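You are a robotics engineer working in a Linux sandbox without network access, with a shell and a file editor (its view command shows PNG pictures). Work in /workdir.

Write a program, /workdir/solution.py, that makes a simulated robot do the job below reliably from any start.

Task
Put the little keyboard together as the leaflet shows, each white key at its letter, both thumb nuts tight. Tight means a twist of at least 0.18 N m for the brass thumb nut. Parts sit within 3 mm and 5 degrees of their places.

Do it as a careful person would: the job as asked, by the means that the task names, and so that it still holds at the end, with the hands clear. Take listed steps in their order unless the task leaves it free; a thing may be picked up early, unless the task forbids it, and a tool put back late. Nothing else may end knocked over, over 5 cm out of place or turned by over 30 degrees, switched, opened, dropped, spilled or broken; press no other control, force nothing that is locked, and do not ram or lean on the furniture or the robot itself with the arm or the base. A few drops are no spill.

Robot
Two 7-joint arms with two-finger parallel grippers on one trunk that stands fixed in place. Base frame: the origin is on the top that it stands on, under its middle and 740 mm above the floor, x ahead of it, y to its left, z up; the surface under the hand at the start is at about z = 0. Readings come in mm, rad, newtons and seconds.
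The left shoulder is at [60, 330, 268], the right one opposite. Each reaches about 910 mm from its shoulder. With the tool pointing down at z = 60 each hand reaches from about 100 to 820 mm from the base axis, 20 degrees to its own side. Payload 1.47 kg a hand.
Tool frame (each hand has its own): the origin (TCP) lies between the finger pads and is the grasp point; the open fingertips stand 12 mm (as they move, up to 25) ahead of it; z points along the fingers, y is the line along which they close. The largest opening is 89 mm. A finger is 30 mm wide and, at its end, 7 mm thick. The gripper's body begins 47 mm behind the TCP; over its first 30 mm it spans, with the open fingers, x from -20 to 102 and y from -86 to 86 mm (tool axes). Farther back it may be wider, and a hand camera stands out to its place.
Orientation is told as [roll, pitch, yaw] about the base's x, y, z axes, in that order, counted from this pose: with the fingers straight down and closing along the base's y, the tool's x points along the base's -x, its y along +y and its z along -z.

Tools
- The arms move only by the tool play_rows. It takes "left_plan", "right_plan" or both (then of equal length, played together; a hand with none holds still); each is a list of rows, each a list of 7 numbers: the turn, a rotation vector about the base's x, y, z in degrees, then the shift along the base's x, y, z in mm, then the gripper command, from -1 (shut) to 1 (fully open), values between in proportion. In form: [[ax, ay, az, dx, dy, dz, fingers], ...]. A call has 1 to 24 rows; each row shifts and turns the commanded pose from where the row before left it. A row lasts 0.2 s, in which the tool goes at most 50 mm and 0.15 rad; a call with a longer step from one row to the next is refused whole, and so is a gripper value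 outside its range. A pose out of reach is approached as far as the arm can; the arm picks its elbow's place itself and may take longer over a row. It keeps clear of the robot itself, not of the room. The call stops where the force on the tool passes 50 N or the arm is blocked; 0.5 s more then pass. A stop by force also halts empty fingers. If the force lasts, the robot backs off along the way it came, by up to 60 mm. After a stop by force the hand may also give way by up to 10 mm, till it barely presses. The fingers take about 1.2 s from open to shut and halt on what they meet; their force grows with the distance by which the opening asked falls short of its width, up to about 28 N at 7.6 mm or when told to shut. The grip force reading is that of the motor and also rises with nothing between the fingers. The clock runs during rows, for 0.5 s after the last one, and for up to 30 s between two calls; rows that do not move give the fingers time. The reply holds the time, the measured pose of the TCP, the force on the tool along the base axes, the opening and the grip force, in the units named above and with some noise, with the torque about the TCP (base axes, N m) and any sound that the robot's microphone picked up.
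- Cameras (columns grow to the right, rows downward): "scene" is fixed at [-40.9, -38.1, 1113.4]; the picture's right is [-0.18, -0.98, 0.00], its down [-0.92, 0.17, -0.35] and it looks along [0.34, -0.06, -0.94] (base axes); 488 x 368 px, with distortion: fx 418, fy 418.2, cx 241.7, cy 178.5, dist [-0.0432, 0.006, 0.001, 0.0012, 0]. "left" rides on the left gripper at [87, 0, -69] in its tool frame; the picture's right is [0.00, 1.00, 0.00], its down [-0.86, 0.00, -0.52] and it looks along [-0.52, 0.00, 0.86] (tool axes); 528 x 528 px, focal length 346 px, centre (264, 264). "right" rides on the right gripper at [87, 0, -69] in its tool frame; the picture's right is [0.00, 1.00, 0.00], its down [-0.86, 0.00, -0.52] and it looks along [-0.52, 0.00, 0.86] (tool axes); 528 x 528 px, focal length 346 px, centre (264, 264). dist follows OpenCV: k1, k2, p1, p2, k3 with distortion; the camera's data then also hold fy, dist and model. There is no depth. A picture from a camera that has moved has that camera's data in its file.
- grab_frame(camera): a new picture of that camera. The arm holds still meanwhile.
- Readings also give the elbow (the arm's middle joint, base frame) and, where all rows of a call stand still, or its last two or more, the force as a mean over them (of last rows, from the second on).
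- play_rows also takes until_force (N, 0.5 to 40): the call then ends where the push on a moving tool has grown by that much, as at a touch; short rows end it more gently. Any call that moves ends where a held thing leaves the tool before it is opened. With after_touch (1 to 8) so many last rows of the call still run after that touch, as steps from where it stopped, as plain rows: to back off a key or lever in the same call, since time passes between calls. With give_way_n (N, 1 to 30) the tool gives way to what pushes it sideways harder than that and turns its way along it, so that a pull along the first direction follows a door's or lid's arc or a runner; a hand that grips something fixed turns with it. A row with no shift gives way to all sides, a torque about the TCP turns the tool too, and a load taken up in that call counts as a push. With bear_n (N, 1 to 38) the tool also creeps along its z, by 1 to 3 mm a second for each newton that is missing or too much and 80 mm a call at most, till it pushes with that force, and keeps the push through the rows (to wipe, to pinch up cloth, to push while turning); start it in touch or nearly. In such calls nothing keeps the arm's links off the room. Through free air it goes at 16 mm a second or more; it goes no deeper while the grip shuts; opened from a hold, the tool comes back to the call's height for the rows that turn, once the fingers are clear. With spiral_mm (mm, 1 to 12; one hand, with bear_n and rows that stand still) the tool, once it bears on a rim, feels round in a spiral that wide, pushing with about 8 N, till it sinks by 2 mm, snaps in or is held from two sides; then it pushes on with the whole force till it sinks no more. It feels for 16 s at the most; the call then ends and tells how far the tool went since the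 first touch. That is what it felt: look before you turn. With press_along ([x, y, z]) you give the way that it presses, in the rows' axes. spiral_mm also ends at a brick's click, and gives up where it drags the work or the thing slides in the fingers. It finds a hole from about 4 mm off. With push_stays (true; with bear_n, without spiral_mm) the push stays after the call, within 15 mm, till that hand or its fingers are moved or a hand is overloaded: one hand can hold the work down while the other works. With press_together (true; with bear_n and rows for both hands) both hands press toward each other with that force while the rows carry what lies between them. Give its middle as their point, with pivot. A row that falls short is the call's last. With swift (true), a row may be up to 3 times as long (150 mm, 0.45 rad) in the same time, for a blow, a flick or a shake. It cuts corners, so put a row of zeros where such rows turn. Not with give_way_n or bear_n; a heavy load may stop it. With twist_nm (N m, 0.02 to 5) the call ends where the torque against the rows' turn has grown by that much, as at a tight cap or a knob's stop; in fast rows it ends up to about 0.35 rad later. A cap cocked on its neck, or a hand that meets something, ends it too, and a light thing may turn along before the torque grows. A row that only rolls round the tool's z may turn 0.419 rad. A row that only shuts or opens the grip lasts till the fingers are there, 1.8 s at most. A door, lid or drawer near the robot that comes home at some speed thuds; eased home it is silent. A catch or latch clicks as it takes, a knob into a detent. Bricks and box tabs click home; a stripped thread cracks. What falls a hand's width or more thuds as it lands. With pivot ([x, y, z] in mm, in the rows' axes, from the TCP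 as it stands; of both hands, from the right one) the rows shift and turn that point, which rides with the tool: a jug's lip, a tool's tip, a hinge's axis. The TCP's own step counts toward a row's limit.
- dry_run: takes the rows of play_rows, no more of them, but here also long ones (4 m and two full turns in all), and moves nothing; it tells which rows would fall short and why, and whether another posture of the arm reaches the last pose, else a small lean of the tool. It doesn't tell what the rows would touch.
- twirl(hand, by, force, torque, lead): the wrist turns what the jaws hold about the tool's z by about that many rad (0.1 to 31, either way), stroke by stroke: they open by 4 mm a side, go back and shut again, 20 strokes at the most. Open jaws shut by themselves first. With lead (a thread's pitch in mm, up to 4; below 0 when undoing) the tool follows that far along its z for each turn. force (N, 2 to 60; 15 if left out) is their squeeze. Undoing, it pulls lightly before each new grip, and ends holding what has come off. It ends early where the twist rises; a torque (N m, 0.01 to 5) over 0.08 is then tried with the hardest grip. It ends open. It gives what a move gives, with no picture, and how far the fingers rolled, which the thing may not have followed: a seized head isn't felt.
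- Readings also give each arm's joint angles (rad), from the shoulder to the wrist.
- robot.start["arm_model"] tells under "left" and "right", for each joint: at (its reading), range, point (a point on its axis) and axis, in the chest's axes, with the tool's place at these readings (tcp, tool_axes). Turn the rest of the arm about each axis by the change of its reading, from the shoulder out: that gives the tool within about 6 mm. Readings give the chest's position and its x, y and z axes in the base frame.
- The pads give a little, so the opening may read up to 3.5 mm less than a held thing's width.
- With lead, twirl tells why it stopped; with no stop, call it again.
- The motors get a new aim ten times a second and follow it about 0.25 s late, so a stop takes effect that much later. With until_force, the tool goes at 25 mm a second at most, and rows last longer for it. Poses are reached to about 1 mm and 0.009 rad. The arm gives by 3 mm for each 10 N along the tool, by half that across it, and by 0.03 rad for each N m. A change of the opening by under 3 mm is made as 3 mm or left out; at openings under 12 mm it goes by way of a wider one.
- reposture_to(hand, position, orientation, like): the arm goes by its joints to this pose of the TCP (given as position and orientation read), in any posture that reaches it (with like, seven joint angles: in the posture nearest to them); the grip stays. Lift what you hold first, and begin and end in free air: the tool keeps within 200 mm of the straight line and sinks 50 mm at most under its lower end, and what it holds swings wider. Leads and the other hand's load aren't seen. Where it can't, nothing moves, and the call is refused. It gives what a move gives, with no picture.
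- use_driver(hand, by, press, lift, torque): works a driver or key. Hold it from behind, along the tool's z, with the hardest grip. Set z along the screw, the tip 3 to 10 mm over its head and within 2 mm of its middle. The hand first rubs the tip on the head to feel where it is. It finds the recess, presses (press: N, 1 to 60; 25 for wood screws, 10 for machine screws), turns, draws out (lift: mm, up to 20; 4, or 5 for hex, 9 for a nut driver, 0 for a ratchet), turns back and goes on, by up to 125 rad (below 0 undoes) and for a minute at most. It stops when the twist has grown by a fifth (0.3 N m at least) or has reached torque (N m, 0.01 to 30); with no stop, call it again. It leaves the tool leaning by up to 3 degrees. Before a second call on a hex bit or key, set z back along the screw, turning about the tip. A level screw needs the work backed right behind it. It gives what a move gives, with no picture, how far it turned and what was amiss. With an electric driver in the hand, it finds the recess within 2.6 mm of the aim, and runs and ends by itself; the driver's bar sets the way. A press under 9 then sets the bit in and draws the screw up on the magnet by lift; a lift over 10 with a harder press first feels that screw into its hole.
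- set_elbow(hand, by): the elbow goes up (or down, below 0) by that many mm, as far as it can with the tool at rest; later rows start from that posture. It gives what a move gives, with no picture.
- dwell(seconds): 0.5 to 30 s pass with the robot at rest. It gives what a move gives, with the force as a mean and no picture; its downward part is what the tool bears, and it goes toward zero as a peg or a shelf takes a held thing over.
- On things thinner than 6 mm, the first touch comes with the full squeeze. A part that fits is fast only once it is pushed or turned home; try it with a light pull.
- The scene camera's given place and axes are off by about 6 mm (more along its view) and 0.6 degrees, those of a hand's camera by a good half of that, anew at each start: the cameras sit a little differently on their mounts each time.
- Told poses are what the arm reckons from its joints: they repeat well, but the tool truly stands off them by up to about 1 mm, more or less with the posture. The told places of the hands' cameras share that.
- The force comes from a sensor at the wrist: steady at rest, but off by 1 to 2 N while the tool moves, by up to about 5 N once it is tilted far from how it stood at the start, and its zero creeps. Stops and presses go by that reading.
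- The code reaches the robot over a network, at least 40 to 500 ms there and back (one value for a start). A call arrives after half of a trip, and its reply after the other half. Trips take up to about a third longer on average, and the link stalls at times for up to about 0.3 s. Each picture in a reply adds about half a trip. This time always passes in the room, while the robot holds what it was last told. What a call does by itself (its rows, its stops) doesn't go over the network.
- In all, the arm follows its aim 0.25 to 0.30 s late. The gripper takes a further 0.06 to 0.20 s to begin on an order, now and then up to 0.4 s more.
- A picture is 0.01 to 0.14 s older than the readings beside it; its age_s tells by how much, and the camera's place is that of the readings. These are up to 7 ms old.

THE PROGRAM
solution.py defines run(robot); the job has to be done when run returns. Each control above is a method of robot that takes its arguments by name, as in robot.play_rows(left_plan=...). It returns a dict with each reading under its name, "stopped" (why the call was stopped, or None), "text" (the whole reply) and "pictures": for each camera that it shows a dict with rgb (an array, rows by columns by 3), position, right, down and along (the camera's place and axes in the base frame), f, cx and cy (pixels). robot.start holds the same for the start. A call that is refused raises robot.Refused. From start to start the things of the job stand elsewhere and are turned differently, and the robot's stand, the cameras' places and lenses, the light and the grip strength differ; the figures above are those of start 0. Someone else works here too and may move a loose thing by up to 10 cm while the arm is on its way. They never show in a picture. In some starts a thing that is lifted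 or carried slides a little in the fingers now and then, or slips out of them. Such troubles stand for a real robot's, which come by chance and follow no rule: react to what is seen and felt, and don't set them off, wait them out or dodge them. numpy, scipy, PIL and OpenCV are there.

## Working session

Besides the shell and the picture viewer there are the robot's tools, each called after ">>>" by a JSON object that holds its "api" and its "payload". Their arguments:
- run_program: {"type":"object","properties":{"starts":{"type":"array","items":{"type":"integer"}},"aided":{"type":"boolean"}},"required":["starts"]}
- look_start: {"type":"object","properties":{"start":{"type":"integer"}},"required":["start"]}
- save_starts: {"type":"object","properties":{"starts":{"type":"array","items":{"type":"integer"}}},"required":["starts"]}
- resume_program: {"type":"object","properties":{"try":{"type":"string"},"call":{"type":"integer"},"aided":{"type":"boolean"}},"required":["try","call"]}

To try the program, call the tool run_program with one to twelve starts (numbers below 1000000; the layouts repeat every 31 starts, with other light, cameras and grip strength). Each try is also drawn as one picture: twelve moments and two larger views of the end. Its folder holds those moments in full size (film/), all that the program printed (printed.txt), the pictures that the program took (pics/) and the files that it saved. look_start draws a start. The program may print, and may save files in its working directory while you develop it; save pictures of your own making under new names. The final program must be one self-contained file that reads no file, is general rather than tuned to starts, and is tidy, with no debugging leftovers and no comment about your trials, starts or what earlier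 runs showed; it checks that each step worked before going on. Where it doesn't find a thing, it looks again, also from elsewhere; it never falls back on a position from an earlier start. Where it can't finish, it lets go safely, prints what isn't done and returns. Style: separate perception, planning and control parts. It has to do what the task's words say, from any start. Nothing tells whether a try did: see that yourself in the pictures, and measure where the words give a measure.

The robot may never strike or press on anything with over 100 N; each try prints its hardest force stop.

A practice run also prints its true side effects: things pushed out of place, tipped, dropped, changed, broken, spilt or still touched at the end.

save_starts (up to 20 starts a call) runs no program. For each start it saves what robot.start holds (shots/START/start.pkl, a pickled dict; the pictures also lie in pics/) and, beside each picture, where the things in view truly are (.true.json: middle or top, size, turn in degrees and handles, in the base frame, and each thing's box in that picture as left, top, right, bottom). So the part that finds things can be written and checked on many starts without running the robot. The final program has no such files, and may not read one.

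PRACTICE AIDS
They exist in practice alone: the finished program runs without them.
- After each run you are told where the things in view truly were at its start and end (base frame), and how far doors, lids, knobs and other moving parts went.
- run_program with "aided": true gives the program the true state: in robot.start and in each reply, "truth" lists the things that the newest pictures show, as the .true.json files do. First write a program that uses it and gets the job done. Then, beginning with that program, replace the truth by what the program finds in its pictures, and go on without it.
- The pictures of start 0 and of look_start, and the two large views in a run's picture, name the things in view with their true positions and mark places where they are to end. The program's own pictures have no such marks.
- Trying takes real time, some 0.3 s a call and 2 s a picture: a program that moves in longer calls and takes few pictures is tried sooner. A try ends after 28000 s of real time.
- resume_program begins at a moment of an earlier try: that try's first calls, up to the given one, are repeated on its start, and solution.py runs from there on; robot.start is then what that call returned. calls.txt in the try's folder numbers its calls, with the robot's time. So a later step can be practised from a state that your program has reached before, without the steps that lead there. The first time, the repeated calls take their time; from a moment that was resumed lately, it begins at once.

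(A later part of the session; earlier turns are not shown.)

```bash
cd /workdir; sed -n 380,720p src/30_perception.py
```

```text
    return pattern


def letter_at(ring, views, obstacles, least):
    """The letter whose sticker colour covers a least share of a ring; "" if none does, None if it is hidden."""
    views = [view for view in views if view.shows(ring, obstacles).all()]
    if not views:
        return None
    share, letter = max((np.mean([view.sample(view.paint(letter), ring).mean() for view in views]), letter)
                        for letter in WHITE_LANES)
    return letter if share > least else ""


def paint_share(part, where, views, obstacles):
    """How well the colours in the views agree with a part at a pose, from 0 to 1."""
    points = apply(where, part.core)
    shown = [(view, view.shows(points, obstacles)) for view in views]
    share = max([view.sample(view.paint(part.paint), points[seen]).mean()
                 for view, seen in shown if seen.sum() > 8], default=0.0)
    if part.letter is None:
        return share
    centre = np.array([head_offset(part.letter), STICKER_Y, WHITE_HEIGHT])
    facing = [view for view in views if unit(view.eye - apply(where, centre)) @ where[:3, 2] > 0.35]
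    if facing:
        letter = letter_at(apply(where, circle(centre, STICKER_RADIUS - 2)), facing, obstacles, 0.25)
        return share * (letter in (part.letter, None))
    ends = apply(where, [centre - Z * WHITE_HEIGHT / 2, (0, -11, WHITE_HEIGHT / 2)]) + Z * WHITE_HEIGHT / 2
    return share * (not any(letter_at(circle(end, STICKER_RADIUS - 3), views, obstacles, least)
                            for end, least in zip(ends, (0.25, 0.55))))


class EdgeMap:
    """A view's edges by the way in which they run, laid on a plan at some height."""

    angles = np.arange(12) * np.pi / 12

    def __init__(self, view, plan, height):
        self.view, self.plan, self.height = view, plan, height
        (picture,), (seen,) = plan.layers([view], [np.log(view.balanced() + 25)], height)
        down, right = np.gradient(picture, axis=(0, 1))
        across = np.array([np.linalg.norm(down * np.cos(a) - right * np.sin(a), axis=2) for a in self.angles])
        crest = across.max(0) > 0.7 * cv2.dilate(across.max(0), np.ones((3, 3)))
        self.edges = (seen * crest * np.clip((across - 3 * np.roll(across, 6, 0)) / 0.1, 0, 1)).astype(np.float32)
        self.colour = np.ones_like(self.edges[0])

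    def cells(self, points):
        eye = self.view.eye
        places = eye + (points - eye) * (self.height - eye[2]) / (points[:, 2:] - eye[2])
        return (places[:, :2] - self.plan.low) / self.plan.cell

    def trace(self, shape, where):
        """The index of the angle, the column and the row for each point of a shape's outline."""
        outline = Outline(self.view, shape, where)
        cells = self.cells(outline.points)
        along = self.cells(outline.points + outline.tangents) - cells
        ways = np.round(np.arctan2(along[:, 1], along[:, 0]) / self.angles[1]) % len(self.angles)
        return np.c_[ways, cells].round().astype(int)

    def erase(self, shape, where):
        for way, x, y in self.trace(shape, where).clip((0, 1, 1)):
            self.edges[np.arange(way - 1, way + 2) % len(self.angles), y - 1:y + 2, x - 1:x + 2] = 0

    def ask_for(self, paint):
        """Makes it count that a shape is filled evenly with a paint."""
        self.colour = self.plan.mosaic([self.view], [self.view.paint(paint)], self.height) * (1 - self.edges.max(0))

    def matches(self, shape, where, headings, count):
        """Level shifts and turns of a pose that lay the shape's outline on the edges, the best first."""
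        middle, rim = apply(where, shape.middle), max(self.edges.shape)
        edges = [np.pad(cv2.GaussianBlur(layer, (0, 0), 0.8), rim) for layer in self.edges]
        colour = np.pad(self.colour, rim, "edge")
        corner = np.r_[0, rim - (middle[:2] - self.plan.low) / self.plan.cell].round().astype(int)
        _, rows, columns = self.edges.shape
        peaks = []
        for angle in headings:
            trace = self.trace(shape, pose(middle) @ turn(Z * angle) @ pose(-middle) @ where) + corner
            trace = trace[::1 + len(trace) // 300]
            inner = ((trace + trace.mean(0)) / 2).round().astype(int)
            response = (np.mean([edges[way][y:y + rows, x:x + columns] for way, x, y in trace], 0)
                        * np.mean([colour[y:y + rows, x:x + columns] for _, x, y in inner[::3]], 0))
            tops = (response == cv2.dilate(response, np.ones((9, 9)))) & (response > 0.7 * response.max())
            peaks += [(merit, place, angle) for merit, place in zip(response[tops], self.plan.points[tops])]
        found = []
        for _, place, angle in sorted(peaks, key=lambda p: -p[0]):
            if len(found) < count and all(np.linalg.norm(place - p) > 12 or abs(wrap(angle - a)) > 2 for p, a in found):
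                found.append((place, angle))
        return [pose(place + Z * middle[2]) @ turn(Z * angle) @ pose(-middle) @ where for place, angle in found]


class Bench:
    """What is known of where the things are."""

    def __init__(self):
        self.parts = kit()
        self.board = self.chassis = None
        self.assembly = CHASSIS

    def things(self, but=None):
        """The assembly and the loose parts, as (shape, pose) pairs."""
        return [(self.assembly, self.chassis)] + [(p.shape, p.pose) for p in self.parts
                                                   if p.pose is not None and p is not but]

    def things_near(self, point, but=None):
        return [(shape, where) for shape, where in self.things(but)
                if shape.distance(apply(inverse(where), [point]))[0] < 110]

    def obstacles(self, but=None):
        return self.things(but) + [(SURROUNDINGS, self.board), (STAND, np.eye(4))]

    def set_seated(self, part, where):
        """Counts a part to the assembly, at a pose in the chassis' frame, or with None no longer."""
        part.seated, part.pose = where, None
        self.assembly = joined([(CHASSIS, np.eye(4))] + [(p.shape, p.seated) for p in self.parts
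                                                         if p.seated is not None], 4.0)

    def swap_twins(self, part):
        """Lets each loose part that is just like this one stand for the next."""
        twins = [p for p in self.parts if p.seated is None and (p.paint, p.letter) == (part.paint, part.letter)]
        for twin, place in zip(twins, [(p.pose, p.last_seen) for p in twins[1:] + twins[:1]]):
            twin.pose, twin.last_seen = place

    def board_margin(self, points):
        """How far points lie within the board's edge."""
        return (np.array(BOARD_SIZE) / 2 - np.abs(apply(inverse(self.board), points)[..., :2])).min(-1)

    def on_chassis(self, points):
        return (np.abs(apply(inverse(self.chassis), points)[..., :2]) < CHASSIS.high[:2]).all(-1)

    def settled(self, part, where, tipping=0.4):
        """The pose let down onto the bench, the board or the assembly; a long part may tip lengthwise."""
        points, middle = apply(where, part.shape.points), apply(where, part.shape.middle)
        feet = apply(inverse(self.chassis), points * (1, 1, 0))
        ground = np.maximum(BOARD_TOP * (self.board_margin(points) > 3),
                            100 * self.assembly.leaves(feet, np.zeros_like(feet) + 100 * Z))
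        along = unit(where[:3, np.argmax(part.shape.high - part.shape.low)] * (1, 1, 0))
        slopes = np.linspace(-tipping, tipping, 81) if part.axis is None else np.zeros(1)
        lifts = (ground - points[:, 2] - np.outer(slopes, (points - middle) @ along)).max(1)
        tipped = turn(np.cross(along, Z) * slopes[lifts.argmin()])
        return pose(middle + Z * lifts.min()) @ tipped @ pose(-middle) @ where

    def patches(self, part, views, plan, count):
        """The likeliest unclaimed patches of the part's paint, as poses on the bench."""
        ground = BOARD_TOP * (self.board_margin(plan.points) > 0)
        height = cv2.GaussianBlur(ground, (0, 0), 10 / plan.cell) + 0.6 * np.ptp(part.shape.corners[:, 2])
        free = [1 - cv2.dilate(sum(v.silhouette(shape.solids, where) for shape, where in self.things(part)),
                               np.ones((3, 3), np.uint8)).clip(0, 1) for v in views]
        image = plan.mosaic(views, [v.paint(part.paint) * f for v, f in zip(views, free)], height)
        if part.letter:
            sticker = plan.mosaic(views, [v.paint(part.letter) * f for v, f in zip(views, free)], height + 7)
            image = np.maximum(image, sticker)
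            sticker = cv2.dilate(cv2.GaussianBlur(sticker, (0, 0), 4 / plan.cell), np.ones((5, 5), np.uint8))
        headings = np.radians(np.arange(0, 180, 3) if part.axis is None else [0])
        matches = [plan.match(image, patch_pattern(*size), size[0] / 2 + 16, headings) for size in part.footprints]
        response, bearing = np.take_along_axis(np.array(matches), np.argmax(matches, 0)[None, :1], 0)[0]
        response[self.on_chassis(plan.points) | (self.board_margin(plan.points) < -190)] = 0
        for shape, where in self.obstacles()[-2:]:
            likely = response > 0.15
            response[likely] *= shape.distance(apply(inverse(where), plan.points[likely] + 20 * Z)) > 0
        found = []
        while len(found) < 12 and response.max() > 0.15:
            best = np.unravel_index(response.argmax(), response.shape)
            patch, merit = pose(plan.points[best]) @ turn(Z * bearing[best]), response[best]
            if part.letter:
                ends = apply(patch, np.outer((-1, 1), X) * (STICKER_Y - part.shape.middle[1]))
                merit *= 1 + 3 * plan.read(sticker, ends).max()
            found.append((merit, patch))
            local = np.abs(apply(inverse(patch), plan.points))
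            response[(local[..., 0] < 0.7 * part.footprints[0][0]) & (local[..., 1] < part.footprints[0][1])] = 0
        return [patch for _, patch in sorted(found, key=lambda f: -f[0])[:count]]

    def tested(self, part, guess, views, level_reaches, free_reaches):
        """A guess fitted to the views: how believable it is, and the pose."""
        near = self.things_near(apply(guess, part.shape.middle), part)
        where = fit(part.shape, guess, views, near, LEVEL_SLACK, level_reaches)
        where = fit(part.shape, where, views, near, LOOSE_SLACK, free_reaches)
        if part.axis is not None and abs(where[2, :3] @ part.axis) < 0.99:
            up, spoke = where[2, :3], np.roll(part.axis, 2)
            where = where @ turn(part.axis * np.arctan2(np.cross(spoke, up) @ part.axis, spoke @ up))
        obstacles = self.obstacles(part)
        sunk = np.any([shape.distance(apply(inverse(place) @ where, part.core)) < 0 for shape, place in obstacles], 0)
        afloat = max(0, gap([(part.shape, where)], obstacles) - 5)
        return (support(part.shape, where, views, near) * min(1, paint_share(part, where, views, near) / 0.5)
                - sunk.mean() - 0.03 * afloat - part.doubt), where

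    def search(self, part, views, plan, guesses=(), least=BELIEVABLE):
        """Looks for a part at some guessed poses and within a plan; tells whether it was found."""
        trials = [self.tested(part, guess, views, (4,), (4, 3, 2, 1)) for guess in guesses]
        for patch in self.patches(part, views, plan, 4):
            seeing = [v for v in views if v.shows(circle(patch[:3, 3] + 20 * Z, 20)).mean() > 0.7]
            seeing = sorted(seeing, key=lambda v: np.linalg.norm(v.eye - patch[:3, 3]))[:3]
            rests = [self.settled(part, patch @ rest @ pose(-part.shape.middle), tipping) for rest in part.rests
                     for tipping in ((0.4, 0) if abs(self.board_margin(patch[:3, 3])) < 20 else (0.4,))]
            rough = sorted((self.tested(part, r, seeing, (9, 6, 4), (4, 2)) for r in rests), key=lambda t: -t[0])
            for _, where in rough[:3]:
                trials += [self.tested(part, pose(patch[:3, 0] * slide) @ where, seeing, (), (4, 3, 2, 1))
                           for slide in (0, -6, 6, -13, 13)]
            if max(belief for belief, _ in trials) > CERTAIN:
                break
        return self.believe(part, trials, least)

    @staticmethod
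    def believe(part, trials, least):
        """Takes the best trial as the part's pose if it is good enough, else at most as a place to look."""
        belief, where = max(trials, key=lambda t: t[0], default=(0, None))
        part.belief = belief  #DEV
        note("search", part.name, belief, where, part)  #DEV
        part.pose = where if belief > least else None
        if belief > (0.3 if part.last_seen is None else BELIEVABLE):
            part.last_seen = where
        return part.pose is not None

    def search_all(self, views):
        """Looks for all parts; those that are seen most clearly claim their patches first."""
        for least, part in itertools.product((CERTAIN, BELIEVABLE), self.parts):
            if part.pose is None:
                part.last_seen = None
                self.search(part, views, self.whole_plan(), least=least)

    def search_assembly(self, part, views):
        """Looks for a part that has fallen onto the assembly, in views from straight above."""
        rests = {tuple(rest[2, :3].round(1)): rest for rest in part.rests if np.abs(rest[2, :3]).max() > 0.9}
        headings, guesses = np.radians(np.arange(0, 360, 3 if part.axis is None else 15)), []
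        for view in views:
            x, y, _ = view.eye
            edges = EdgeMap(view, Plan((x - 130, y - 130), (x + 130, y + 130), 1.5), ON_THE_KEYS)
            edges.erase(self.assembly, self.chassis)
            edges.ask_for(part.paint)
            for rest in rests.values():
                guesses += edges.matches(part.shape, shift(x + 20, y, ON_THE_KEYS) @ rest @ pose(-part.shape.middle),
                                         headings, 6)
        rough = [self.tested(part, self.settled(part, guess), views, (), (6, 4, 3)) for guess in guesses]
        trials = [self.tested(part, shift(z=rise) @ where, views, (), (5, 4, 3, 2, 1))
                  for _, where in sorted(rough, key=lambda t: -t[0])[:6] for rise in (0, -8)]
        return self.believe(part, trials, BELIEVABLE)

    def whole_plan(self):
        x, y = self.board[:2, 3]
        return Plan((20, y - 680), (x + 360, y + 680), 2)

    def locate(self, part, views):
        """Looks for a part around where it was last seen, and checks on the others in view."""
        x, y, _ = apply(part.last_seen, part.shape.middle)
        plan, gone = Plan((x - 260, y - 260), (x + 260, y + 260), 2), []
        for other in self.parts:
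            if other is not part and other.pose is not None and all(
                    v.shows(apply(other.pose, other.core)).mean() > 0.8 for v in views):
                belief, where = self.tested(other, other.pose, views, (3,), (3, 2, 1))
                other.pose = where if belief > BELIEVABLE - 0.15 else None
                gone += [other] * (other.pose is None)
        found = self.search(part, views, plan, [part.last_seen])
        for other in gone:
            self.search(other, views, plan)
        return found

    def still_there(self, part, earlier, view):
        """Refines a part's pose with a new view; tells whether that view bears it out."""
        near = self.things_near(apply(part.pose, part.shape.middle), part)
        views = earlier + [view]
        _, where = self.tested(part, part.pose, views, (), (2, 1, 1))
        flat = self.settled(part, levelled(where, part.shape.middle), 0)
        apart = np.abs(apply(flat, part.shape.corners) - apply(where, part.shape.corners)).max()
        flat = fit(part.shape, flat, views, near, FLAT_SLACK, (2, 1, 1))
        loss = support(part.shape, where, views, near) - support(part.shape, flat, views, near)
        if apart < (5 if loss < 0.05 else 2):
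            where = flat
        closest = fit(part.shape, where, [view], near, (0.3, 0.3, 0.3, 0.005, 0.005, 0.005), (1, 1))
        note("still", part.name, support(part.shape, closest, [view], near), where, part)  #DEV
        if support(part.shape, closest, [view], near) < 0.45:
            return False
        part.pose = part.last_seen = where
        return True

    def fit_chassis(self, guesses, views, obstacles, reaches):
        """Takes the chassis' pose from the best guess, or from a key further on; tells whether the views show it."""
        def best(poses):
            fits = [fit(self.assembly, guess, views, obstacles, FLAT_SLACK, reaches) for guess in poses]
            return max(((support(self.assembly, w, views, obstacles), w) for w in fits), key=lambda t: t[0])

        belief, where = best(guesses)
        if belief < CERTAIN:
            rival = best(where @ shift(side * step) for side in (-1, 1) for step in (LANES[0], KEY_PITCH))
            belief, where = rival if rival[0] > belief + 0.06 else (belief, where)
        note("chassis", "", belief, where)  #DEV
        if belief > CHASSIS_SEEN:
            self.chassis = where
        return belief > CHASSIS_SEEN

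    def track_chassis(self, views, obstacles=()):
        """Refines the chassis' pose; tells whether the views show it there."""
        return self.fit_chassis([self.chassis], views, obstacles, (3, 2, 1, 0.5))

    def relocate_chassis(self, view, obstacles):
        """Looks for the chassis around its last place, in a view from high up; tells whether it was found."""
        x, y = self.chassis[:2, 3]
        edges = EdgeMap(view, Plan((x - 340, y - 340), (x + 340, y + 340), 3),
                        BOARD_TOP + self.assembly.points[:, 2].mean())
        guesses = edges.matches(self.assembly, self.chassis, np.radians(np.arange(-60, 61, 1.5)), 4)
        return self.fit_chassis(guesses, [view], obstacles, (8, 5, 3, 2))

    def sits(self, part, views):
        """The part's pose in the chassis' frame if the views show it in its seat, else None."""
        others = [(CHASSIS, self.chassis)] + [(p.shape, self.chassis @ p.seated)
                                              for p in self.parts if p.seated is not None and p is not part]
        where = fit(part.shape, self.chassis @ part.seat, views, others, (1, 1, 1, 0.02, 0.02, 0.02), (2, 1.5, 1))
        local = inverse(self.chassis) @ where
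        note("sits", part.name, support(part.shape, where, views, others), where, part, difference(local, part.seat))  #DEV
        return local if part.fits(local) and support(part.shape, where, views, others) > 0.45 else None


def find_in_hand(part, expected, view, obstacles=()):
    """A held part's pose in the tool frame; between the pads it can only slide and swivel.

    One view tells little of depth, so the part is taken not to have slid unless the view says so.
    """
    pads = shift(z=fingertip(view.opening) - 5)
    swivels = part.axis is None or abs(expected[1, :3] @ part.axis) < 0.9
    firm, loose = (2, 0.5, 0.1, 0.02, 0.005, 0.006), (2, 0.5, 2, 0.02, 0.1 if swivels else 0.002, 0.006)

    def tested(slide, sink, swivel, slack):
        guess = view.tool @ pads @ turn(Y * swivel) @ inverse(pads) @ shift(slide, 0, sink) @ expected
        where = fit(part.shape, guess, [view], obstacles, slack, (2.5, 1.5, 0.8, 0.5), view.tool[:3, :3])
        moved = difference(inverse(view.tool @ pads) @ where @ inverse(expected) @ pads, np.eye(4))
        doubt = 0.09 * (slack is loose) + 0.01 * np.linalg.norm(moved[:3]) + 0.1 * abs(moved[4])
        return support(part.shape, where, [view], obstacles) - doubt, where

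    trials = [tested(0, 0, 0, firm), tested(0, 0, 0, loose)]
    for angles in ((0,), (-0.1, 0.1), (-0.2, 0.2), (-0.33, 0.33), (-0.48, 0.48))[:5 if swivels else 1]:
        if max(belief for belief, _ in trials) < (0.67 if any(angles) else 0.72):
            trials += [tested(*way, loose) for way in itertools.product(range(-12, 13, 3), (-3, 0, 3, 6), angles)]
    belief, where = max(trials, key=lambda t: t[0])
    note("inhand", part.name, belief, where, part, difference(inverse(view.tool) @ where, expected))  #DEV
    return inverse(view.tool) @ where if belief > 0.4 else None
```

```bash
cd /workdir; cat src/40_kinematics.py src/50_planning.py src/60_control.py
```

```text
# =============================================================================
# Planning
# =============================================================================

JOINT_RESERVE = np.array([0.15, 0.15, 0.15, 0.04, 0.15, 0.15, 0.2])
FINGERS_DOWN = pose(axes=np.diag([1.0, -1.0, -1.0]))


class Kinematics:
    """One arm's chain, solved with the elbow up in the plane of the shoulder."""

    def __init__(self, start, name):
        model, chest = start["arm_model"][name], np.array(start["chest position"], float)
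        self.rest = np.array(model["at"])
        self.low, self.high = np.array(model["range"]).T
        self.points = np.array(model["point"]) + chest
        self.axes = unit(model["axis"])
        self.tool = pose(np.array(model["tcp"]) + chest, np.array(model["tool_axes"]).T)
        self.shoulder = self.points[0]
        self.side = np.sign(self.shoulder[1])
        self.spin_sign = -np.sign(self.axes[6] @ self.tool[:3, 2])

    def forward(self, joints):
        """The tool's pose and the Jacobian."""
        chain, points, axes = np.eye(4), [], []
        for point, axis, angle in zip(self.points, self.axes, joints - self.rest):
            points.append(apply(chain, point))
            axes.append(chain[:3, :3] @ axis)
            link = turn(axis * angle)
            link[:3, 3] = point - link[:3, :3] @ point
            chain = chain @ link
        tool = chain @ self.tool
        return tool, np.c_[np.cross(axes, tool[:3, 3] - points), axes].T

    def polar(self, tool):
        """The pose as bearing, radius and height about the shoulder, two leans and a spin."""
        offset = tool[:3, 3] - self.shoulder
        local = turn(-Z * heading(offset)) @ pose(axes=tool[:3, :3])
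        lean = unit(np.cross(-Z, local[:3, 2])) * angle_between(-Z, local[:3, 2])
        spin = heading((turn(-lean) @ local)[:3, 0])
        return np.array([heading(offset), np.hypot(*offset[:2]), tool[2, 3], lean[0], lean[1], spin])

    def from_polar(self, polar):
        bearing, radius, height, lean_x, lean_y, spin = polar
        return (shift(*self.shoulder[:2]) @ turn(Z * bearing) @ shift(radius, 0, height)
                @ turn((lean_x, lean_y, 0)) @ turn(Z * spin) @ FINGERS_DOWN)

    def solve(self, tool):
        """The joint angles for a pose, or None where it is out of reach."""
        polar = self.polar(tool)
        if not (abs(polar[0]) < 2.0 and 90 < polar[1] < 800):
            return None
        joints = np.array([polar[0] * self.axes[0, 2], 0, 0, 2.0, 0, 1.1, polar[5] * self.spin_sign])
        free = [0, 1, 3, 4, 5, 6]
        scale = np.array([1, 1, 1, 300, 300, 300.0])
        for _ in range(40):
            reached, jacobian = self.forward(joints)
            error = difference(tool, reached) * scale
            if np.abs(error).max() < 0.2:
                joints[[4, 6]] = wrap(joints[[4, 6]])
                return joints if self.margin(joints) > 0 else None
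            j = jacobian[:, free] * scale[:, None]
            step = np.linalg.solve(j.T @ j + 100 * np.eye(6), j.T @ error)
            joints[free] += step / max(1, np.abs(step).max() / 0.4)
        return None

    def margin(self, joints):
        """How far the joints stay from their ends, and elbow and wrist from being straight."""
        room = np.minimum(joints - self.low, self.high - joints) - JOINT_RESERVE
        return min(room.min(), joints[3] - 0.75, joints[5] - 0.3)

    def reaches(self, *tools):
        return all(self.solve(tool) is not None for tool in tools)


CLEAR_HEIGHT = 100.0  # hand and load stay above this on their way
APPROACH = 32.0
ARMS_APART = 270.0
MEETING_PLACE = np.array([400.0, 0.0, 190.0])


def lean(tool):
    return angle_between(tool[:3, 2], -Z)


def backed_off(tool, distance):
    return tool @ shift(z=-distance)


def hand_at(tool, narrow, wide):
    return [(hand_shape(int(narrow), round(wide)), tool)]


class Hold:
    """A part in a hand: the grip, and the part's pose in the tool frame."""

    def __init__(self, part, grip, symmetry):
        self.part, self.grip, self.width = part, grip, grip.width
        self.pose = inverse(symmetry @ grip.tool)
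        self.release = self.width + 5.5

    def take(self, local):
        """Notes where the part stood in the tool frame as the pads closed on it and centred it."""
        off = difference(local @ inverse(self.pose), np.eye(4))
        self.pose = nudged(np.eye(4), off * (1, 0, 1, 0, 1, 0)) @ self.pose


def lowest_point(tool, hold):
    low = apply(tool, hand_shape(10, 89).corners)[:, 2].min()
    return min(low, apply(tool @ hold.pose, hold.part.shape.corners)[:, 2].min()) if hold else low


def lifted(tool, hold=None):
    """The pose raised until hand and load are clear of all that lies on the bench."""
    return shift(z=max(0, CLEAR_HEIGHT - lowest_point(tool, hold))) @ tool


def overview_pose(x, y, height=420.0):
    """The tool's pose that has the camera look straight down from a place."""
    return shift(x, y, height) @ turn(-Y * CAMERA_SLANT) @ FINGERS_DOWN @ pose(-CAMERA_PLACE)


class Planner:
    """Chooses hands, grips, places and ways. An arm is given by its Kinematics."""

    def __init__(self, bench, arms):
        self.bench, self.arms = bench, arms
        self.uses = collections.Counter()  # how often an arm has tried a grip

    def other(self, arm):
        return next(a for a in self.arms if a is not arm)

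    def room(self, placed, but=None):
        return gap(placed, self.bench.obstacles(but))

    def parking(self, arm):
        board_y = 0 if self.bench.board is None else self.bench.board[1, 3]
        return arm.from_polar([arm.side * np.clip(0.6 + arm.side * board_y / 400, 0, 1.1), 260, 280, 0, 0, 0])

    def reaches(self, arm, *tools):
        """Whether an arm gets to these poses and stays away from the other one, which is parked."""
        other = self.other(arm)
        taken = np.linspace(other.shoulder[:2], self.parking(other)[:2, 3], 5)
        return all(np.linalg.norm(taken - tool[:2, 3], axis=1).min() > ARMS_APART for tool in tools) and arm.reaches(*tools)

    def way(self, arm, joints, target, hold, depth=2):
        """The poses by which an arm that moves by its joints gets to a target without dipping or brushing."""
        end = arm.solve(target)
        if end is None or depth == 0 or self.bench.board is None:
            return [target]
        tools = [arm.forward(joints + share * (end - joints))[0] for share in np.linspace(0, 1, 9)]
        moved = [thing for tool in tools[1:-1]
                 for thing in hand_at(tool, 10, 89) + ([(hold.part.shape, tool @ hold.pose)] if hold else [])]
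        brushes = gap(moved, self.bench.obstacles()[-2:]) < 15
        if not brushes and min(lowest_point(tool, hold) for tool in tools) > CLEAR_HEIGHT - 12:
            return [target]
        middle = (arm.polar(tools[0]) + arm.polar(target)) / 2
        middle[1:3] = (np.clip(middle[1], 330, 450), middle[2] + 60) if brushes else (middle[1], middle[2] + 10)
        via = lifted(arm.from_polar(middle), hold)
        if arm.solve(via) is None:
            return [target]
        return self.way(arm, joints, via, hold, depth - 1) + self.way(arm, arm.solve(via), target, hold, depth - 1)

    def viewpoints(self, arm, point, height=165.0):
        """Two poses from which an arm's camera sees a point from near by and from either side."""
        bearing, radius = arm.polar(pose(point))[:2]
        poses = []
        for side in (-1, 1):
            for nearer in range(0, 200, 20):
                reach = np.clip(radius, 215, 650) - nearer
                tool = arm.from_polar([bearing + side * 60 / reach, reach, height, 0, 0, -side * 60 / reach])
                if self.reaches(arm, tool) and self.room(hand_at(tool, 89, 89)) > 20:
                    poses.append(tool)
                    break
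        return poses

    def seating(self, arm, hold):
        """The seat for a held part in the chassis' frame, and how far above it the fingers must let go."""
        if not hold.grip.seats:
            return None
        seats = [hold.part.seat @ symmetry for symmetry in hold.part.symmetries]
        options = [(seat, self.bench.chassis @ seat @ inverse(hold.pose)) for seat in seats]
        options = [(seat, tool) for seat, tool in options if lean(tool) < 0.22]
        for seat, tool in sorted(options, key=lambda o: lean(o[1]) + 0.02 * abs(arm.polar(o[1])[5])):
            if self.reaches(arm, tool, lifted(tool, hold)):
                for drop in range(13):
                    if self.room(hand_at(shift(z=drop) @ tool, hold.width, hold.release), hold.part) > 0.7:
                        return seat, drop
        return None

    def grasp_opening(self, part, tool, width):
        """The widest opening with which the fingers fit around a part, and the room that they then have."""
        rooms = [(self.room(hand_at(tool, width, width + extra), part), width + extra) for extra in (18, 13, 8, 5)]
        room, opening = max(rooms, key=lambda r: min(r[0], (r[1] - width) / 2, 4))
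        return opening, room

    def pick(self, part, where, busy=None, direct=False):
        """The best arm, hold and opening to take a part that lies at a pose, or None."""
        options = []
        for symmetry, grip in itertools.product(part.symmetries, part.grips):
            tool = where @ symmetry @ grip.tool
            if lean(tool) < 1.0 and (grip.seats or not direct):
                for arm in self.arms:
                    _, radius, _, _, _, spin = arm.polar(tool)
                    cost = (grip.cost + lean(tool) + 0.05 * (arm is not busy) + 0.03 * abs(spin)
                            + max(0, radius - 600) / 300 + (0 if grip.seats else 2 if grip.along[2] < 0 else 4)
                            + 0.3 * max(0, self.uses[arm, grip] - 1))
                    options.append((cost, arm, Hold(part, grip, symmetry), tool))
        best, least = None, np.inf
        for cost, arm, hold, tool in sorted(options, key=lambda o: o[0]):
            if cost >= least:
                break
            before = backed_off(tool, APPROACH)
            if not self.reaches(arm, tool, before, lifted(before), lifted(tool, hold)):
                continue
            opening, room = self.grasp_opening(part, tool, hold.width)
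            if room < -1 or gap(hand_at(tool, opening, opening), [(part.shape, where)]) < 1:
                continue
            cost += 0.1 * max(0, 3 - room) ** 2.5 + 0.02 * (hold.width + 18 - opening)
            if hold.grip.seats:
                seating = self.seating(arm, hold)
                cost += 0.05 * seating[1] if seating else np.inf if direct else 2
            elif hold.grip.along[2] >= 0 and cost < least and not self.handover(arm, hold):
                cost += 3
            if cost < least:
                best, least = (arm, hold, opening), cost
        return best

    def resting_place(self, arm, hold):
        """The tool's pose that sets a held part on a free spot of the board, handy for seating it."""
        part, bench, down = hold.part, self.bench, hold.grip.along
        rest = turn(unit(np.cross(down, -Z) + 1e-6 * Y) * angle_between(down, -Z)) @ pose(-part.shape.middle)
        rest = shift(z=-apply(rest, part.shape.corners)[:, 2].min()) @ rest
        plan = Plan(bench.board[:2, 3] - (240, 520), bench.board[:2, 3] + (240, 520), 4)
        free = bench.board_margin(plan.points) > -8
        for shape, where in bench.obstacles(part):
            points = apply(inverse(where), plan.points[free] + Z * (BOARD_TOP + 7))
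            free[free] = shape.distance(points) > 5
        space = cv2.distanceTransform(free.astype(np.uint8), cv2.DIST_L2, 3) * plan.cell
        usual = Hold(part, min(part.grips, key=lambda g: g.cost), np.eye(4))
        takers = [a for a in self.arms if self.seating(a, usual)] or self.arms
        options = []
        for spot in plan.points[::5, ::5][space[::5, ::5] > 20]:
            strain = {a: max(0, abs(np.hypot(*(spot - a.shoulder)[:2]) - 450) - 130) / 100 for a in self.arms}
            for way in turns(Z, 8):
                where = pose(spot + Z * BOARD_TOP, bench.chassis[:3, :3]) @ way @ rest
                room = plan.read(space, apply(where, part.core)).min()
                if room > 16:
                    options.append((strain[arm] + min(strain[a] for a in takers) + 0.1 * abs(heading(way[:3, 0]))
                                    - min(room, 40) / 40 + np.linalg.norm(spot - bench.chassis[:3, 3]) / 2000, where))
        makeshifts = []
        for _, where in sorted(options, key=lambda o: o[0])[:400]:
            tools = [where @ symmetry @ inverse(hold.pose) for symmetry in part.symmetries]
            tool = min(tools, key=lambda t: lean(t) + 0.02 * abs(arm.polar(t)[5]))
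            if (self.reaches(arm, tool, lifted(tool, hold))
                    and self.room(hand_at(tool, hold.width, hold.width + 13), part) > 1):
                if self.pick(part, where, direct=down[2] < 0):
                    return tool
                makeshifts.append(tool)
                if len(makeshifts) > 40:
                    break
        return makeshifts[0] if makeshifts else None

    def handover(self, giver, hold):
        """How the other hand takes a part from nearer its top: the giving tool's pose and the new hold, or None."""
        part, taker, options = hold.part, self.other(giver), []
        for symmetry, grip in itertools.product(part.symmetries, part.grips):
            relative = hold.pose @ symmetry @ grip.tool
            apart = angle_between(Z, relative[:3, 2])
            if apart > 1.3 and grip.along[2] < hold.grip.along[2]:
                options.append((grip.cost + abs(apart - 1.6) + 0.2 * abs(relative[0, 2] * relative[1, 2]),
                                relative, Hold(part, grip, symmetry)))
        giving = hand_at(np.eye(4), hold.width, hold.width + 13)
        for _, relative, taken in sorted(options, key=lambda o: o[0]):
            if gap(giving, hand_at(relative, taken.width, taken.width + 18)) < 4:
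                continue
            across = unit(Z - relative[:3, 2]) * taker.side
            up = 0.1 * (X + relative[:3, 0]) - Z - relative[:3, 2]
            up = unit(up - across * (up @ across))
            for yaw in (0, 0.4, -0.4, 0.8, -0.8):
                tool = (pose(MEETING_PLACE) @ turn(Z * yaw) @ pose(axes=[np.cross(across, up), across, up])
                        @ shift(z=-fingertip(hold.width)))
                if (giver.reaches(tool, backed_off(tool, 50))
                        and taker.reaches(tool @ relative, backed_off(tool @ relative, 50))):
                    return tool, taken
        return None


# =============================================================================
# Control
# =============================================================================

MAX_ROWS = 24
ROW_TURN = 0.14
TOUCH_FORCE = 5.0


class Setback(Exception):
    """A step did not work; the job looks again and starts it anew."""


class Link:
    """The connection to the robot; it keeps the newest readings."""

    def __init__(self, robot):
        self.robot = robot
        self.readings = robot.start

    def call(self, control, **arguments):
        try:
            self.readings = getattr(self.robot, control)(**arguments)
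        except self.robot.Refused as refusal:
            raise Setback(f"{control} was refused: {refusal}") from refusal
        return self.readings


class Arm:
    """Moves one arm and keeps track of the pose that it was last told to take, and of what it holds."""

    def __init__(self, link, name):
        self.link, self.name = link, name
        self.kinematics = Kinematics(link.robot.start, name)
        self.camera = Camera()
        self.hold = None
        self.asked_opening = self.opening
        self.aim, self.aim_weight = self.tool, 1

    def reading(self, what):
        return np.array(self.link.readings[f"{self.name}_{what}"], float)

    @property
    def tool(self):
        axes = Rotation.from_euler("xyz", self.reading("orientation")).as_matrix() @ np.diag([-1, 1, -1.0])
        return pose(self.reading("position"), axes)

    @property
    def opening(self):
        return float(self.reading("opening"))

    @property
    def joints(self):
        return self.reading("joint angles")

    @property
    def load(self):
        """What it holds, as a list of (shape, pose) pairs."""
        return [(self.hold.part.shape, self.tool @ self.hold.pose)] if self.hold else []

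    def look(self):
        picture = self.link.robot.grab_frame(camera=self.name)["pictures"][self.name]
        return View(picture, self.camera, self.tool, self.opening)

    def play(self, steps, **options):
        """Plays steps of shift and turn; gives the reason if they were stopped."""
        fingers = float(np.clip(2 * self.asked_opening / FULL_OPENING - 1, -1, 1))
        for first in range(0, len(steps), MAX_ROWS):
            batch = steps[first:first + MAX_ROWS]
            rows = [[*np.degrees(s[3:]).tolist(), *s[:3].tolist(), fingers] for s in batch]
            stopped = self.link.call("play_rows", **{f"{self.name}_plan": rows}, **options)["stopped"]
            if stopped:
                self.aim, self.aim_weight = self.tool, 0
                return stopped
            for step in batch:
                self.aim = nudged(self.aim, step)
        self.settle_aim()
        return None

    def settle_aim(self):
        """Averages the readings in free air, which scatter about the commanded pose."""
        if np.linalg.norm(self.reading("contact_force")) > 4 + 4 * lean(self.aim):
            return
        error = difference(self.tool, self.aim)
        if np.abs(error[:3]).max() > 2 or np.abs(error[3:]).max() > 0.02:
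            self.aim_weight = 0
        self.aim_weight = min(self.aim_weight + 1, 8)
        self.aim = nudged(self.aim, error / self.aim_weight)

    def steps_to(self, target, stride):
        step = difference(target, self.aim)
        count = int(max(np.linalg.norm(step[:3]) / stride, np.linalg.norm(step[3:]) / ROW_TURN)) + 1
        return [step / count] * count

    def check(self, stopped=None):
        if self.hold and self.opening < self.hold.width - 4.5:
            raise Setback("it left the fingers")
        if stopped:
            raise Setback(f"the arm stopped: {stopped}")

    def move(self, target, stride=25.0):
        """Goes straight to a pose near by."""
        self.check(self.play(self.steps_to(target, stride)))

    def feel(self, target, stride=4.0, force=TOUCH_FORCE):
        """Goes straight towards a pose until it touches something; gives the distance that is left."""
        self.play(self.steps_to(target, stride), until_force=force)
        self.check()
        return float(np.linalg.norm(difference(target, self.tool)[:3]))

    def feel_for_hole(self):
        """Rubs what it holds round in a spiral until it sinks."""
        self.play([np.zeros(6)] * 2, bear_n=6, spiral_mm=5)
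        note("spiral", "", self.opening, self.tool)  #DEV
        self.aim, self.aim_weight = self.tool, 0
        self.check()

    def reposture(self, target):
        """Goes to a pose by the joints, into the elbow-up posture."""
        joints = self.kinematics.solve(target)
        if joints is None:
            raise Setback("the place is out of reach")
        orientation = Rotation.from_matrix(target[:3, :3] @ np.diag([-1, 1, -1.0])).as_euler("xyz")
        reply = self.link.call("reposture_to", hand=self.name, position=target[:3, 3].tolist(),
                               orientation=orientation.tolist(), like=joints.tolist())
        self.aim, self.aim_weight = self.tool, 1
        self.check(reply["stopped"])

    def set_opening(self, opening):
        self.asked_opening = opening
        if abs(self.opening - opening) > 2:
            self.play([np.zeros(6)] * 2)

    def grasp(self, hold, where):
        """Shuts the fingers on a part at a pose; tells whether what they met is as wide as the part."""
        wide = self.asked_opening
        self.set_opening(0)
        note("grasp", hold.part.name, self.opening, self.tool)  #DEV
        if -3.5 < self.opening - hold.width < 2.5:
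            self.hold = hold
            hold.take(inverse(self.tool) @ where)
        else:
            self.set_opening(wide)
        return self.hold is not None

    def release(self, opening):
        self.hold = None
        self.set_opening(opening)

    def screw(self, torque, lead):
        """Turns what is between the fingers on; tells whether the twist rose to the torque."""
        self.hold, stopped = None, None
        for _ in range(5):
            stopped = self.link.call("twirl", hand=self.name, by=31, force=15, torque=torque, lead=lead)["stopped"]
            note("twirl", stopped, self.opening, self.tool)  #DEV
            if stopped:
                break
        self.aim, self.aim_weight, self.asked_opening = self.tool, 1, self.opening
        return "torque" in (stopped or "")
```

```bash
cd /workdir; cat src/70_job.py; cat dev/hook.py dev/drop.py
```

```text
# =============================================================================
# The job
# =============================================================================

ATTEMPTS = 8
SWEEPS = ((370, 80), (440, 10), (300, 80))  # where rows of views from high up begin
PROBES = (0, 0, 0.9, -0.9, 1.7, -1.7)  # tries at a seat, along the tool's x, where the camera judges worst
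NUT_TORQUE, NUT_LEAD = 0.25, 1.0


class Job:
    def __init__(self, robot):
        link = Link(robot)
        self.arms = {arm.kinematics: arm for arm in (Arm(link, "left"), Arm(link, "right"))}
        self.bench = Bench()
        self.planner = Planner(self.bench, list(self.arms))
        self.busy = None

    # ----- Getting about -----

    def rise(self, arm):
        if lowest_point(arm.aim, arm.hold) < CLEAR_HEIGHT - 5:
            arm.move(lifted(arm.aim, arm.hold))

    def travel(self, arm, target):
        self.rise(arm)
        for via in self.planner.way(arm.kinematics, arm.joints, target, arm.hold):
            arm.reposture(via)

    def park(self, arm):
        self.travel(arm, self.planner.parking(arm.kinematics))

    def use(self, kinematics):
        """The arm to work with; the other one gets out of its way."""
        if self.busy not in (None, kinematics):
            self.park(self.arms[self.busy])
        self.busy = kinematics
        return self.arms[kinematics]

    def nearest(self, point):
        return min(self.arms, key=lambda k: np.hypot(*(point - k.shoulder)[:2]))

    def look_from(self, arm, tool):
        self.travel(arm, tool)
        if not arm.hold:
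            arm.set_opening(FULL_OPENING)
        return arm.look()

    # ----- Finding things -----

    def overview(self, x, y):
        """A view straight down from high up, from as near to a place as the board reaches."""
        if self.bench.board is not None:
            y = np.clip(y, *(self.bench.board[1, 3] + np.array([-0.5, 0.5]) * BOARD_SIZE[1]))
        arm = self.use(self.nearest(np.array([x, y, 0])))
        return self.look_from(arm, overview_pose(x, y))

    def sweep(self, x, first):
        """A row of views from high up: first ahead of the robot, then on to the board's ends."""
        views = [self.overview(x, side * y) for side in (1, -1) for y in (first, first + 160)]
        if self.bench.board is None:
            self.bench.board = find_board(views)
        return views + [self.overview(x, side * y) for side in (-1, 1)
                        for y in np.arange(first + 320, side * self.bench.board[1, 3] + 560, 160)]

    def learn_camera(self, arm, views):
        """Looks at the chassis from several sides to learn an arm's camera; tells whether the views agree."""
        bearing, radius = arm.kinematics.polar(self.bench.chassis)[:2]
        views = [view for view in views if view.camera is arm.camera]
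        for height, spin in ((200, 0), (135, -1.8), (135, 0), (135, 1.8)):
            tool = arm.kinematics.from_polar([bearing, min(radius, 620), height, 0, 0, spin])
            views.append(self.look_from(arm, tool))
        chassis, error = calibrate(arm.camera, views, self.bench.chassis)
        note("calibrate", arm.name, error, chassis, None, difference(arm.camera.mount, np.eye(4)))  #DEV
        if error > 0.72:
            return False
        self.bench.chassis = chassis
        learn_colours(arm.camera, views, chassis)
        return True

    def survey(self):
        """Finds the board and the chassis, learns both cameras on the chassis, then finds the parts."""
        bench = self.bench
        for arm in sorted(self.arms.values(), key=lambda a: -a.tool[1, 3] * a.kinematics.side):
            arm.reposture(arm.kinematics.from_polar([0.3 * arm.kinematics.side, 280, 330, 0, 0, 0]))
        for track in SWEEPS:
            views = self.sweep(*track)
            for arm in self.arms.values():
                find_fingers(arm.camera, [view for view in views if view.camera is arm.camera])
            bench.chassis, bench.board = find_chassis(views), find_board(views)
            if bench.chassis is not None and all(self.learn_camera(self.use(k), views) for k in reversed(self.arms)):
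                break
        else:
            raise Setback("the chassis is nowhere to be seen")
        bench.board = find_board(views)
        bench.search_all(views)

    def look_over_chassis(self):
        """Two views that show all of the assembly."""
        for _ in range(3):
            chassis = self.bench.chassis
            arm = self.use(self.nearest(chassis[:3, 3]))
            views = [self.look_from(arm, overview_pose(*apply(chassis, (x, 0, 0))[:2], 300)) for x in (-70, 70)]
            if self.chassis_stayed(arm, views):
                return views
        raise Setback("the chassis cannot be made out")

    def chassis_stayed(self, arm, views, obstacles=()):
        """Tells whether the views show the chassis where it was; if they do not, finds it again from high up."""
        if self.bench.track_chassis(views, obstacles):
            return True
        x, y = self.bench.chassis[:2, 3]
        for aside in (0, 70, -70):
            view = self.look_from(arm, overview_pose(x, y + aside * arm.kinematics.side))
            if self.bench.relocate_chassis(view, arm.load):
                return False
        raise Setback("the chassis is nowhere to be seen")

    def search_everywhere(self, part, track):
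        """Looks for a part all over the bench and, unless it is clearly seen there, on the assembly."""
        part.last_seen = None
        views = self.look_over_chassis()
        if not self.bench.search(part, self.sweep(*track), self.bench.whole_plan()):
            self.bench.search_assembly(part, views)

    def find(self, part):
        """Finds a loose part from near by, looking ever more widely if need be; gives the views."""
        for round_ in range(5):
            if part.last_seen is not None:
                point = apply(part.last_seen, part.shape.middle)
                plan = self.planner.pick(part, part.last_seen, self.busy)
                arm = self.use(plan[0] if plan else self.nearest(point))
                views = [self.look_from(arm, tool) for tool in self.planner.viewpoints(arm.kinematics, point)]
                if views and self.bench.locate(part, views):
                    if np.linalg.norm(apply(part.pose, part.shape.middle) - point) < 50:
                        return views
                    continue
                if round_ == 0 and self.bench.locate(part, [self.overview(370, point[1] + y) for y in (-70, 70)]):
                    continue
            self.search_everywhere(part, SWEEPS[1 + round_ % 2])
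        raise Setback("it is nowhere to be seen")

    # ----- Handling parts -----

    def pick(self, part, views):
        plan = self.planner.pick(part, part.pose, self.busy)
        if plan is None:
            self.bench.swap_twins(part)
            raise Setback("no hand can take it where it lies")
        kinematics, hold, opening = plan
        self.planner.uses[kinematics, hold.grip] += 1
        arm = self.use(kinematics)
        before = backed_off(part.pose @ inverse(hold.pose), APPROACH)
        self.travel(arm, lifted(before))
        arm.set_opening(opening)
        arm.move(before)
        if not self.bench.still_there(part, views, arm.look()):
            raise Setback("it is no longer where it was")
        target = part.pose @ inverse(hold.pose)
        if arm.feel(target) > 3 or not arm.grasp(hold, part.pose):
            arm.move(before)
            raise Setback("the fingers did not get it")
        part.pose = None
        arm.move(shift(z=20) @ arm.aim, stride=8)
        self.rise(arm)
        return arm

    def measure_hold(self, arm):
        """Looks how the part sits between the fingers; gives the view."""
        view = arm.look()
        found = find_in_hand(arm.hold.part, arm.hold.pose, view, self.bench.things()[:1])
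        if found is None:
            raise Setback("it does not sit in the fingers as it should")
        arm.hold.pose = found
        return view

    def deliver(self, arm):
        """Seats what the arm holds, or brings it a step nearer to that."""
        if self.planner.seating(arm.kinematics, arm.hold):
            self.seat(arm)
            return
        self.measure_hold(arm)
        plan = arm.hold.grip.along[2] >= 0 and self.planner.handover(arm.kinematics, arm.hold)
        if plan:
            self.deliver(self.hand_over(arm, *plan))
        else:
            self.set_down(arm)

    def set_down(self, arm):
        hold = arm.hold
        target = self.planner.resting_place(arm.kinematics, hold)
        if target is None:
            target = self.bench.settled(hold.part, arm.tool @ hold.pose, 0) @ inverse(hold.pose)
        self.travel(arm, lifted(target, hold))
        arm.move(shift(z=25) @ target)
        arm.feel(shift(z=-2) @ target, stride=2.5)
        hold.part.last_seen = hold.part.pose = arm.tool @ hold.pose
        arm.release(hold.width + 13)
        arm.move(backed_off(arm.aim, APPROACH))

    def hand_over(self, giver, offering, hold):
        """Holds a part out at a pose and has the other hand take a new hold of it; gives that arm."""
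        taker = self.arms[self.planner.other(giver.kinematics)]
        self.travel(giver, offering)
        self.measure_hold(giver)
        taking = giver.tool @ giver.hold.pose @ inverse(hold.pose)
        taker.set_opening(hold.width + 18)
        try:
            self.travel(taker, backed_off(taking, 50))
            if taker.feel(taking) > 3 or not taker.grasp(hold, taking @ hold.pose):
                raise Setback("the other hand did not get it")
            giver.release(giver.hold.width + 13)
        finally:
            empty, full = (giver, taker) if taker.hold else (taker, giver)
            self.busy = full.kinematics
            empty.move(backed_off(empty.aim, 50))
            self.park(empty)
        return taker

    def line_up(self, arm, probe):
        """Brings the held part just over its seat; gives the tool's pose at the seat and the height to let go at."""
        hold, stage = arm.hold, 0
        for _ in range(8):
            if stage and not self.chassis_stayed(arm, [self.measure_hold(arm)], arm.load):
                stage = 0
            seating = self.planner.seating(arm.kinematics, hold)
            if seating is None:
                raise Setback("it cannot be seated as it is held")
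            target = self.bench.chassis @ seating[0] @ inverse(hold.pose) @ shift(probe)
            aside = np.linalg.norm(difference(target, arm.aim)[:2])
            if stage:
                arm.move(shift(z=hold.part.entry + (9, 3)[stage - 1]) @ target)
            elif aside > 10 or lowest_point(arm.aim, hold) > CLEAR_HEIGHT - 5:
                self.travel(arm, lifted(target, hold))
            if stage == 2:
                return target, seating[1]
            stage += 1
        raise Setback("the chassis cannot be made out")

    def seat(self, arm):
        hold, part = arm.hold, arm.hold.part
        for probe in PROBES:
            target, drop = self.line_up(arm, probe)
            if arm.feel(shift(z=drop or -0.5) @ target, stride=2) > part.leeway and part.needs_turning:
                arm.feel_for_hole()
            note("down", part.name, drop, arm.tool, None, difference(arm.tool, target))  #DEV
            self.measure_hold(arm)
            local = inverse(self.bench.chassis) @ arm.tool @ hold.pose
            if part.fits(local, drop + part.leeway, 0.08):
                break
        else:
            raise Setback("it does not go into its seat")
        part.last_seen = self.bench.chassis @ part.seat
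        arm.release(hold.release)
        if part.needs_turning:
            self.tighten(arm, part, local)
        self.confirm(arm, part)

    def tighten(self, arm, nut, local):
        """Centres the open hand on a nut that sits on its stud, and turns it tight."""
        height = np.clip(local[2, 3] - NUT_SEAT, 0, NUT_THREAD)
        target = (pose(apply(self.bench.chassis @ nut.seat, Z * height)) @ turn(Z * heading(arm.aim[:3, 0]))
                  @ nut.grips[0].tool)
        arm.set_opening(2 * NUT_RADIUS + 10)
        if np.linalg.norm(difference(target, arm.aim)[:3]) > 20:
            self.travel(arm, lifted(target))
        if arm.feel(target) > 3 or not arm.screw(NUT_TORQUE, NUT_LEAD):
            raise Setback("it did not get tight")
        nut.needs_turning = False

    def confirm(self, arm, part):
        """Takes the hand off a part and looks whether it sits."""
        arm.move(shift(z=15) @ arm.aim, stride=8)
        self.rise(arm)
        arm.set_opening(FULL_OPENING)
        view = arm.look()
        if self.chassis_stayed(arm, [view], [(part.shape, part.last_seen)]):
            self.bench.set_seated(part, self.bench.sits(part, [view]))
        part.last_seen = self.bench.chassis @ part.seat

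    def recover(self):
        """Gets both hands empty and clear after a setback."""
        for arm in self.arms.values():
            if arm.hold:
                arm.play([np.zeros(6)] * 3)
                hold = arm.hold
                if arm.opening < hold.width - 4.5:
                    hold.part.last_seen = self.bench.settled(hold.part, arm.tool @ hold.pose)
                    arm.hold = None
                else:
                    self.set_down(arm)
            self.rise(arm)

    def advance(self, part):
        """Looks where a part is, and does what is to be done with it next."""
        views = self.find(part)
        local = inverse(self.bench.chassis) @ part.pose
        if part.needs_turning and part.fits(local, part.leeway, 0.15):
            self.tighten(self.arms[self.busy], part, local)
            self.confirm(self.arms[self.busy], part)
        elif part.fits(local):
            self.bench.set_seated(part, local)
        elif isinstance(part, Nut) and not part.needs_turning:
            part.needs_turning = True
        else:
            self.deliver(self.pick(part, views))

    def mount(self, part):
        """Puts one part in its place, starting anew after each setback."""
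        if skip(part): return  #DEV
        for attempt in range(ATTEMPTS):
            if part.seated is None:
                try:
                    self.recover()
                    if attempt == ATTEMPTS // 2:
                        self.search_everywhere(part, SWEEPS[0])
                    self.advance(part)
                except Setback as setback:
                    print(f"{part.name}: {setback}")
        if part.seated is None:
            raise Setback(f"the {part.name} could not be put in its place")

    def inspect(self):
        """Looks over all that has been seated; what does not sit counts as loose again."""
        bench, views = self.bench, self.look_over_chassis()
        for part in bench.parts:
            if part.seated is not None and bench.sits(part, views) is None:
                part.last_seen = bench.chassis @ part.seated
                bench.set_seated(part, None)

    def assemble(self):
        self.survey()
        parts = self.bench.parts
        for stage in ([part for part in parts if not isinstance(part, (Cover, Nut))], parts):
            for part in stage:
                self.mount(part)
            self.inspect()

    def leave(self):
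        self.recover()
        for arm in self.arms.values():
            self.park(arm)


def run(robot):
    job = Job(robot)
    for step in (job.assemble, job.leave):
        try:
            step()
        except Setback as setback:
            print(f"Stopped: {setback}")
    missing = [part.name for part in job.bench.parts if part.seated is None]
    print("Not in place: " + ", ".join(missing) if missing else "The keyboard is put together.")


# ---- development only ----
import pickle as _pickle, time as _time, traceback as _tb
_LOG, _NOTES, _PIC, _LINES, _print = [], [], [0], [], print
def print(text):
    _LINES.append(text)
def note(kind, name, value, where=None, part=None, extra=None):
    _NOTES.append((kind, name, value, where, extra, _PIC[0], len(_LOG)))
    s = "" if where is None else "%s yaw %.1f tilt %.1f" % ((apply(where, part.shape.middle) if part else where[:3, 3]).round(1).tolist(), np.degrees(heading(where[:3, 0])), np.degrees(np.arccos(np.clip(where[2, 2], -1, 1))))
    if extra is not None: s += " d %s %s" % (extra[:3].round(1).tolist(), (extra[3:] * 1000).round().astype(int).tolist())
    print("  #%d p%d %s %s %.2f %s" % (len(_LOG), _PIC[0], kind, name, value, s))
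def skip(part):
    return SKIP(part)
class _Recorder:
    def __init__(self, robot):
        self._robot, self.start, self.Refused = robot, robot.start, robot.Refused
    def __getattr__(self, control):
        def call(**arguments):
            try:
                reply = getattr(self._robot, control)(**arguments)
            except self.Refused as e:
                _LOG.append((control, arguments, str(e))); raise
            kept = dict(reply)
            kept["pictures"] = {k: {**p, "rgb": cv2.imencode(".png", np.asarray(p["rgb"], np.uint8))[1]} for k, p in (reply.get("pictures") or {}).items()}
            _PIC[0] += len(kept["pictures"]); _LOG.append((control, arguments, kept))
            if reply["stopped"]: print("  #%d stopped: %s" % (len(_LOG), reply["stopped"][:70]))
            return reply
        return call
_run = run
def run(robot):
    t = _time.time(), _time.process_time()
    try:
        _run(_Recorder(robot))
    except Exception:
        print("Traceback " + _tb.format_exc()[-850:])
    _pickle.dump(({k: v for k, v in robot.start.items() if k != "pictures"}, _LOG, _NOTES), open("log.pkl", "wb"))
    open("notes.txt", "w").write("\n".join(_LINES) + "\n")
    _print("\n".join(l[:900 if "Traceback" in l else 110] for l in dict.fromkeys(_LINES) if not l.startswith("  #")))
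    _print("calls %d pics %d real %.0f cpu %.0f" % (len(_LOG), _PIC[0], _time.time() - t[0], _time.process_time() - t[1]))

# ---- development only: let go of parts on purpose, to practise finding them again ----
DROPS = {}
_reposture, _mount, _init = Arm.reposture, Job.mount, Job.__init__
def _dropping(self, target):
    if self.hold and self.hold.part.name in DROPS:
        share, k = DROPS.pop(self.hold.part.name), self.kinematics
        _reposture(self, lifted(k.from_polar(k.polar(self.aim) * (1 - share) + k.polar(target) * share), self.hold))
        hold, self.hold = self.hold, None
        note("DROP", hold.part.name, share, self.tool @ hold.pose, hold.part)
        self.set_opening(hold.width + 20); self.set_opening(0); self.hold = hold
        self.check()
    _reposture(self, target)
def _going_on(self, part):
    try:
        _mount(self, part)
    except Setback as s:
        print("GAVE UP %s" % part.name); FAILED.append(part)
        if len(FAILED) > 0: raise
def _seeded(self, robot):
    _init(self, robot)
    rng = np.random.default_rng(int(abs(sum(robot.start["left_position"]) * 10 + sum(robot.start["right_position"]) * 1000)))
    names = [p.name for p in self.bench.parts]
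    DROPS.update(PLAN_DROPS(rng, names)); print("drops %s" % {k[-7:]: round(v, 1) for k, v in DROPS.items()})
FAILED = []
ATTEMPTS = 6
Arm.reposture, Job.mount, Job.__init__ = _dropping, _going_on, _seeded
```

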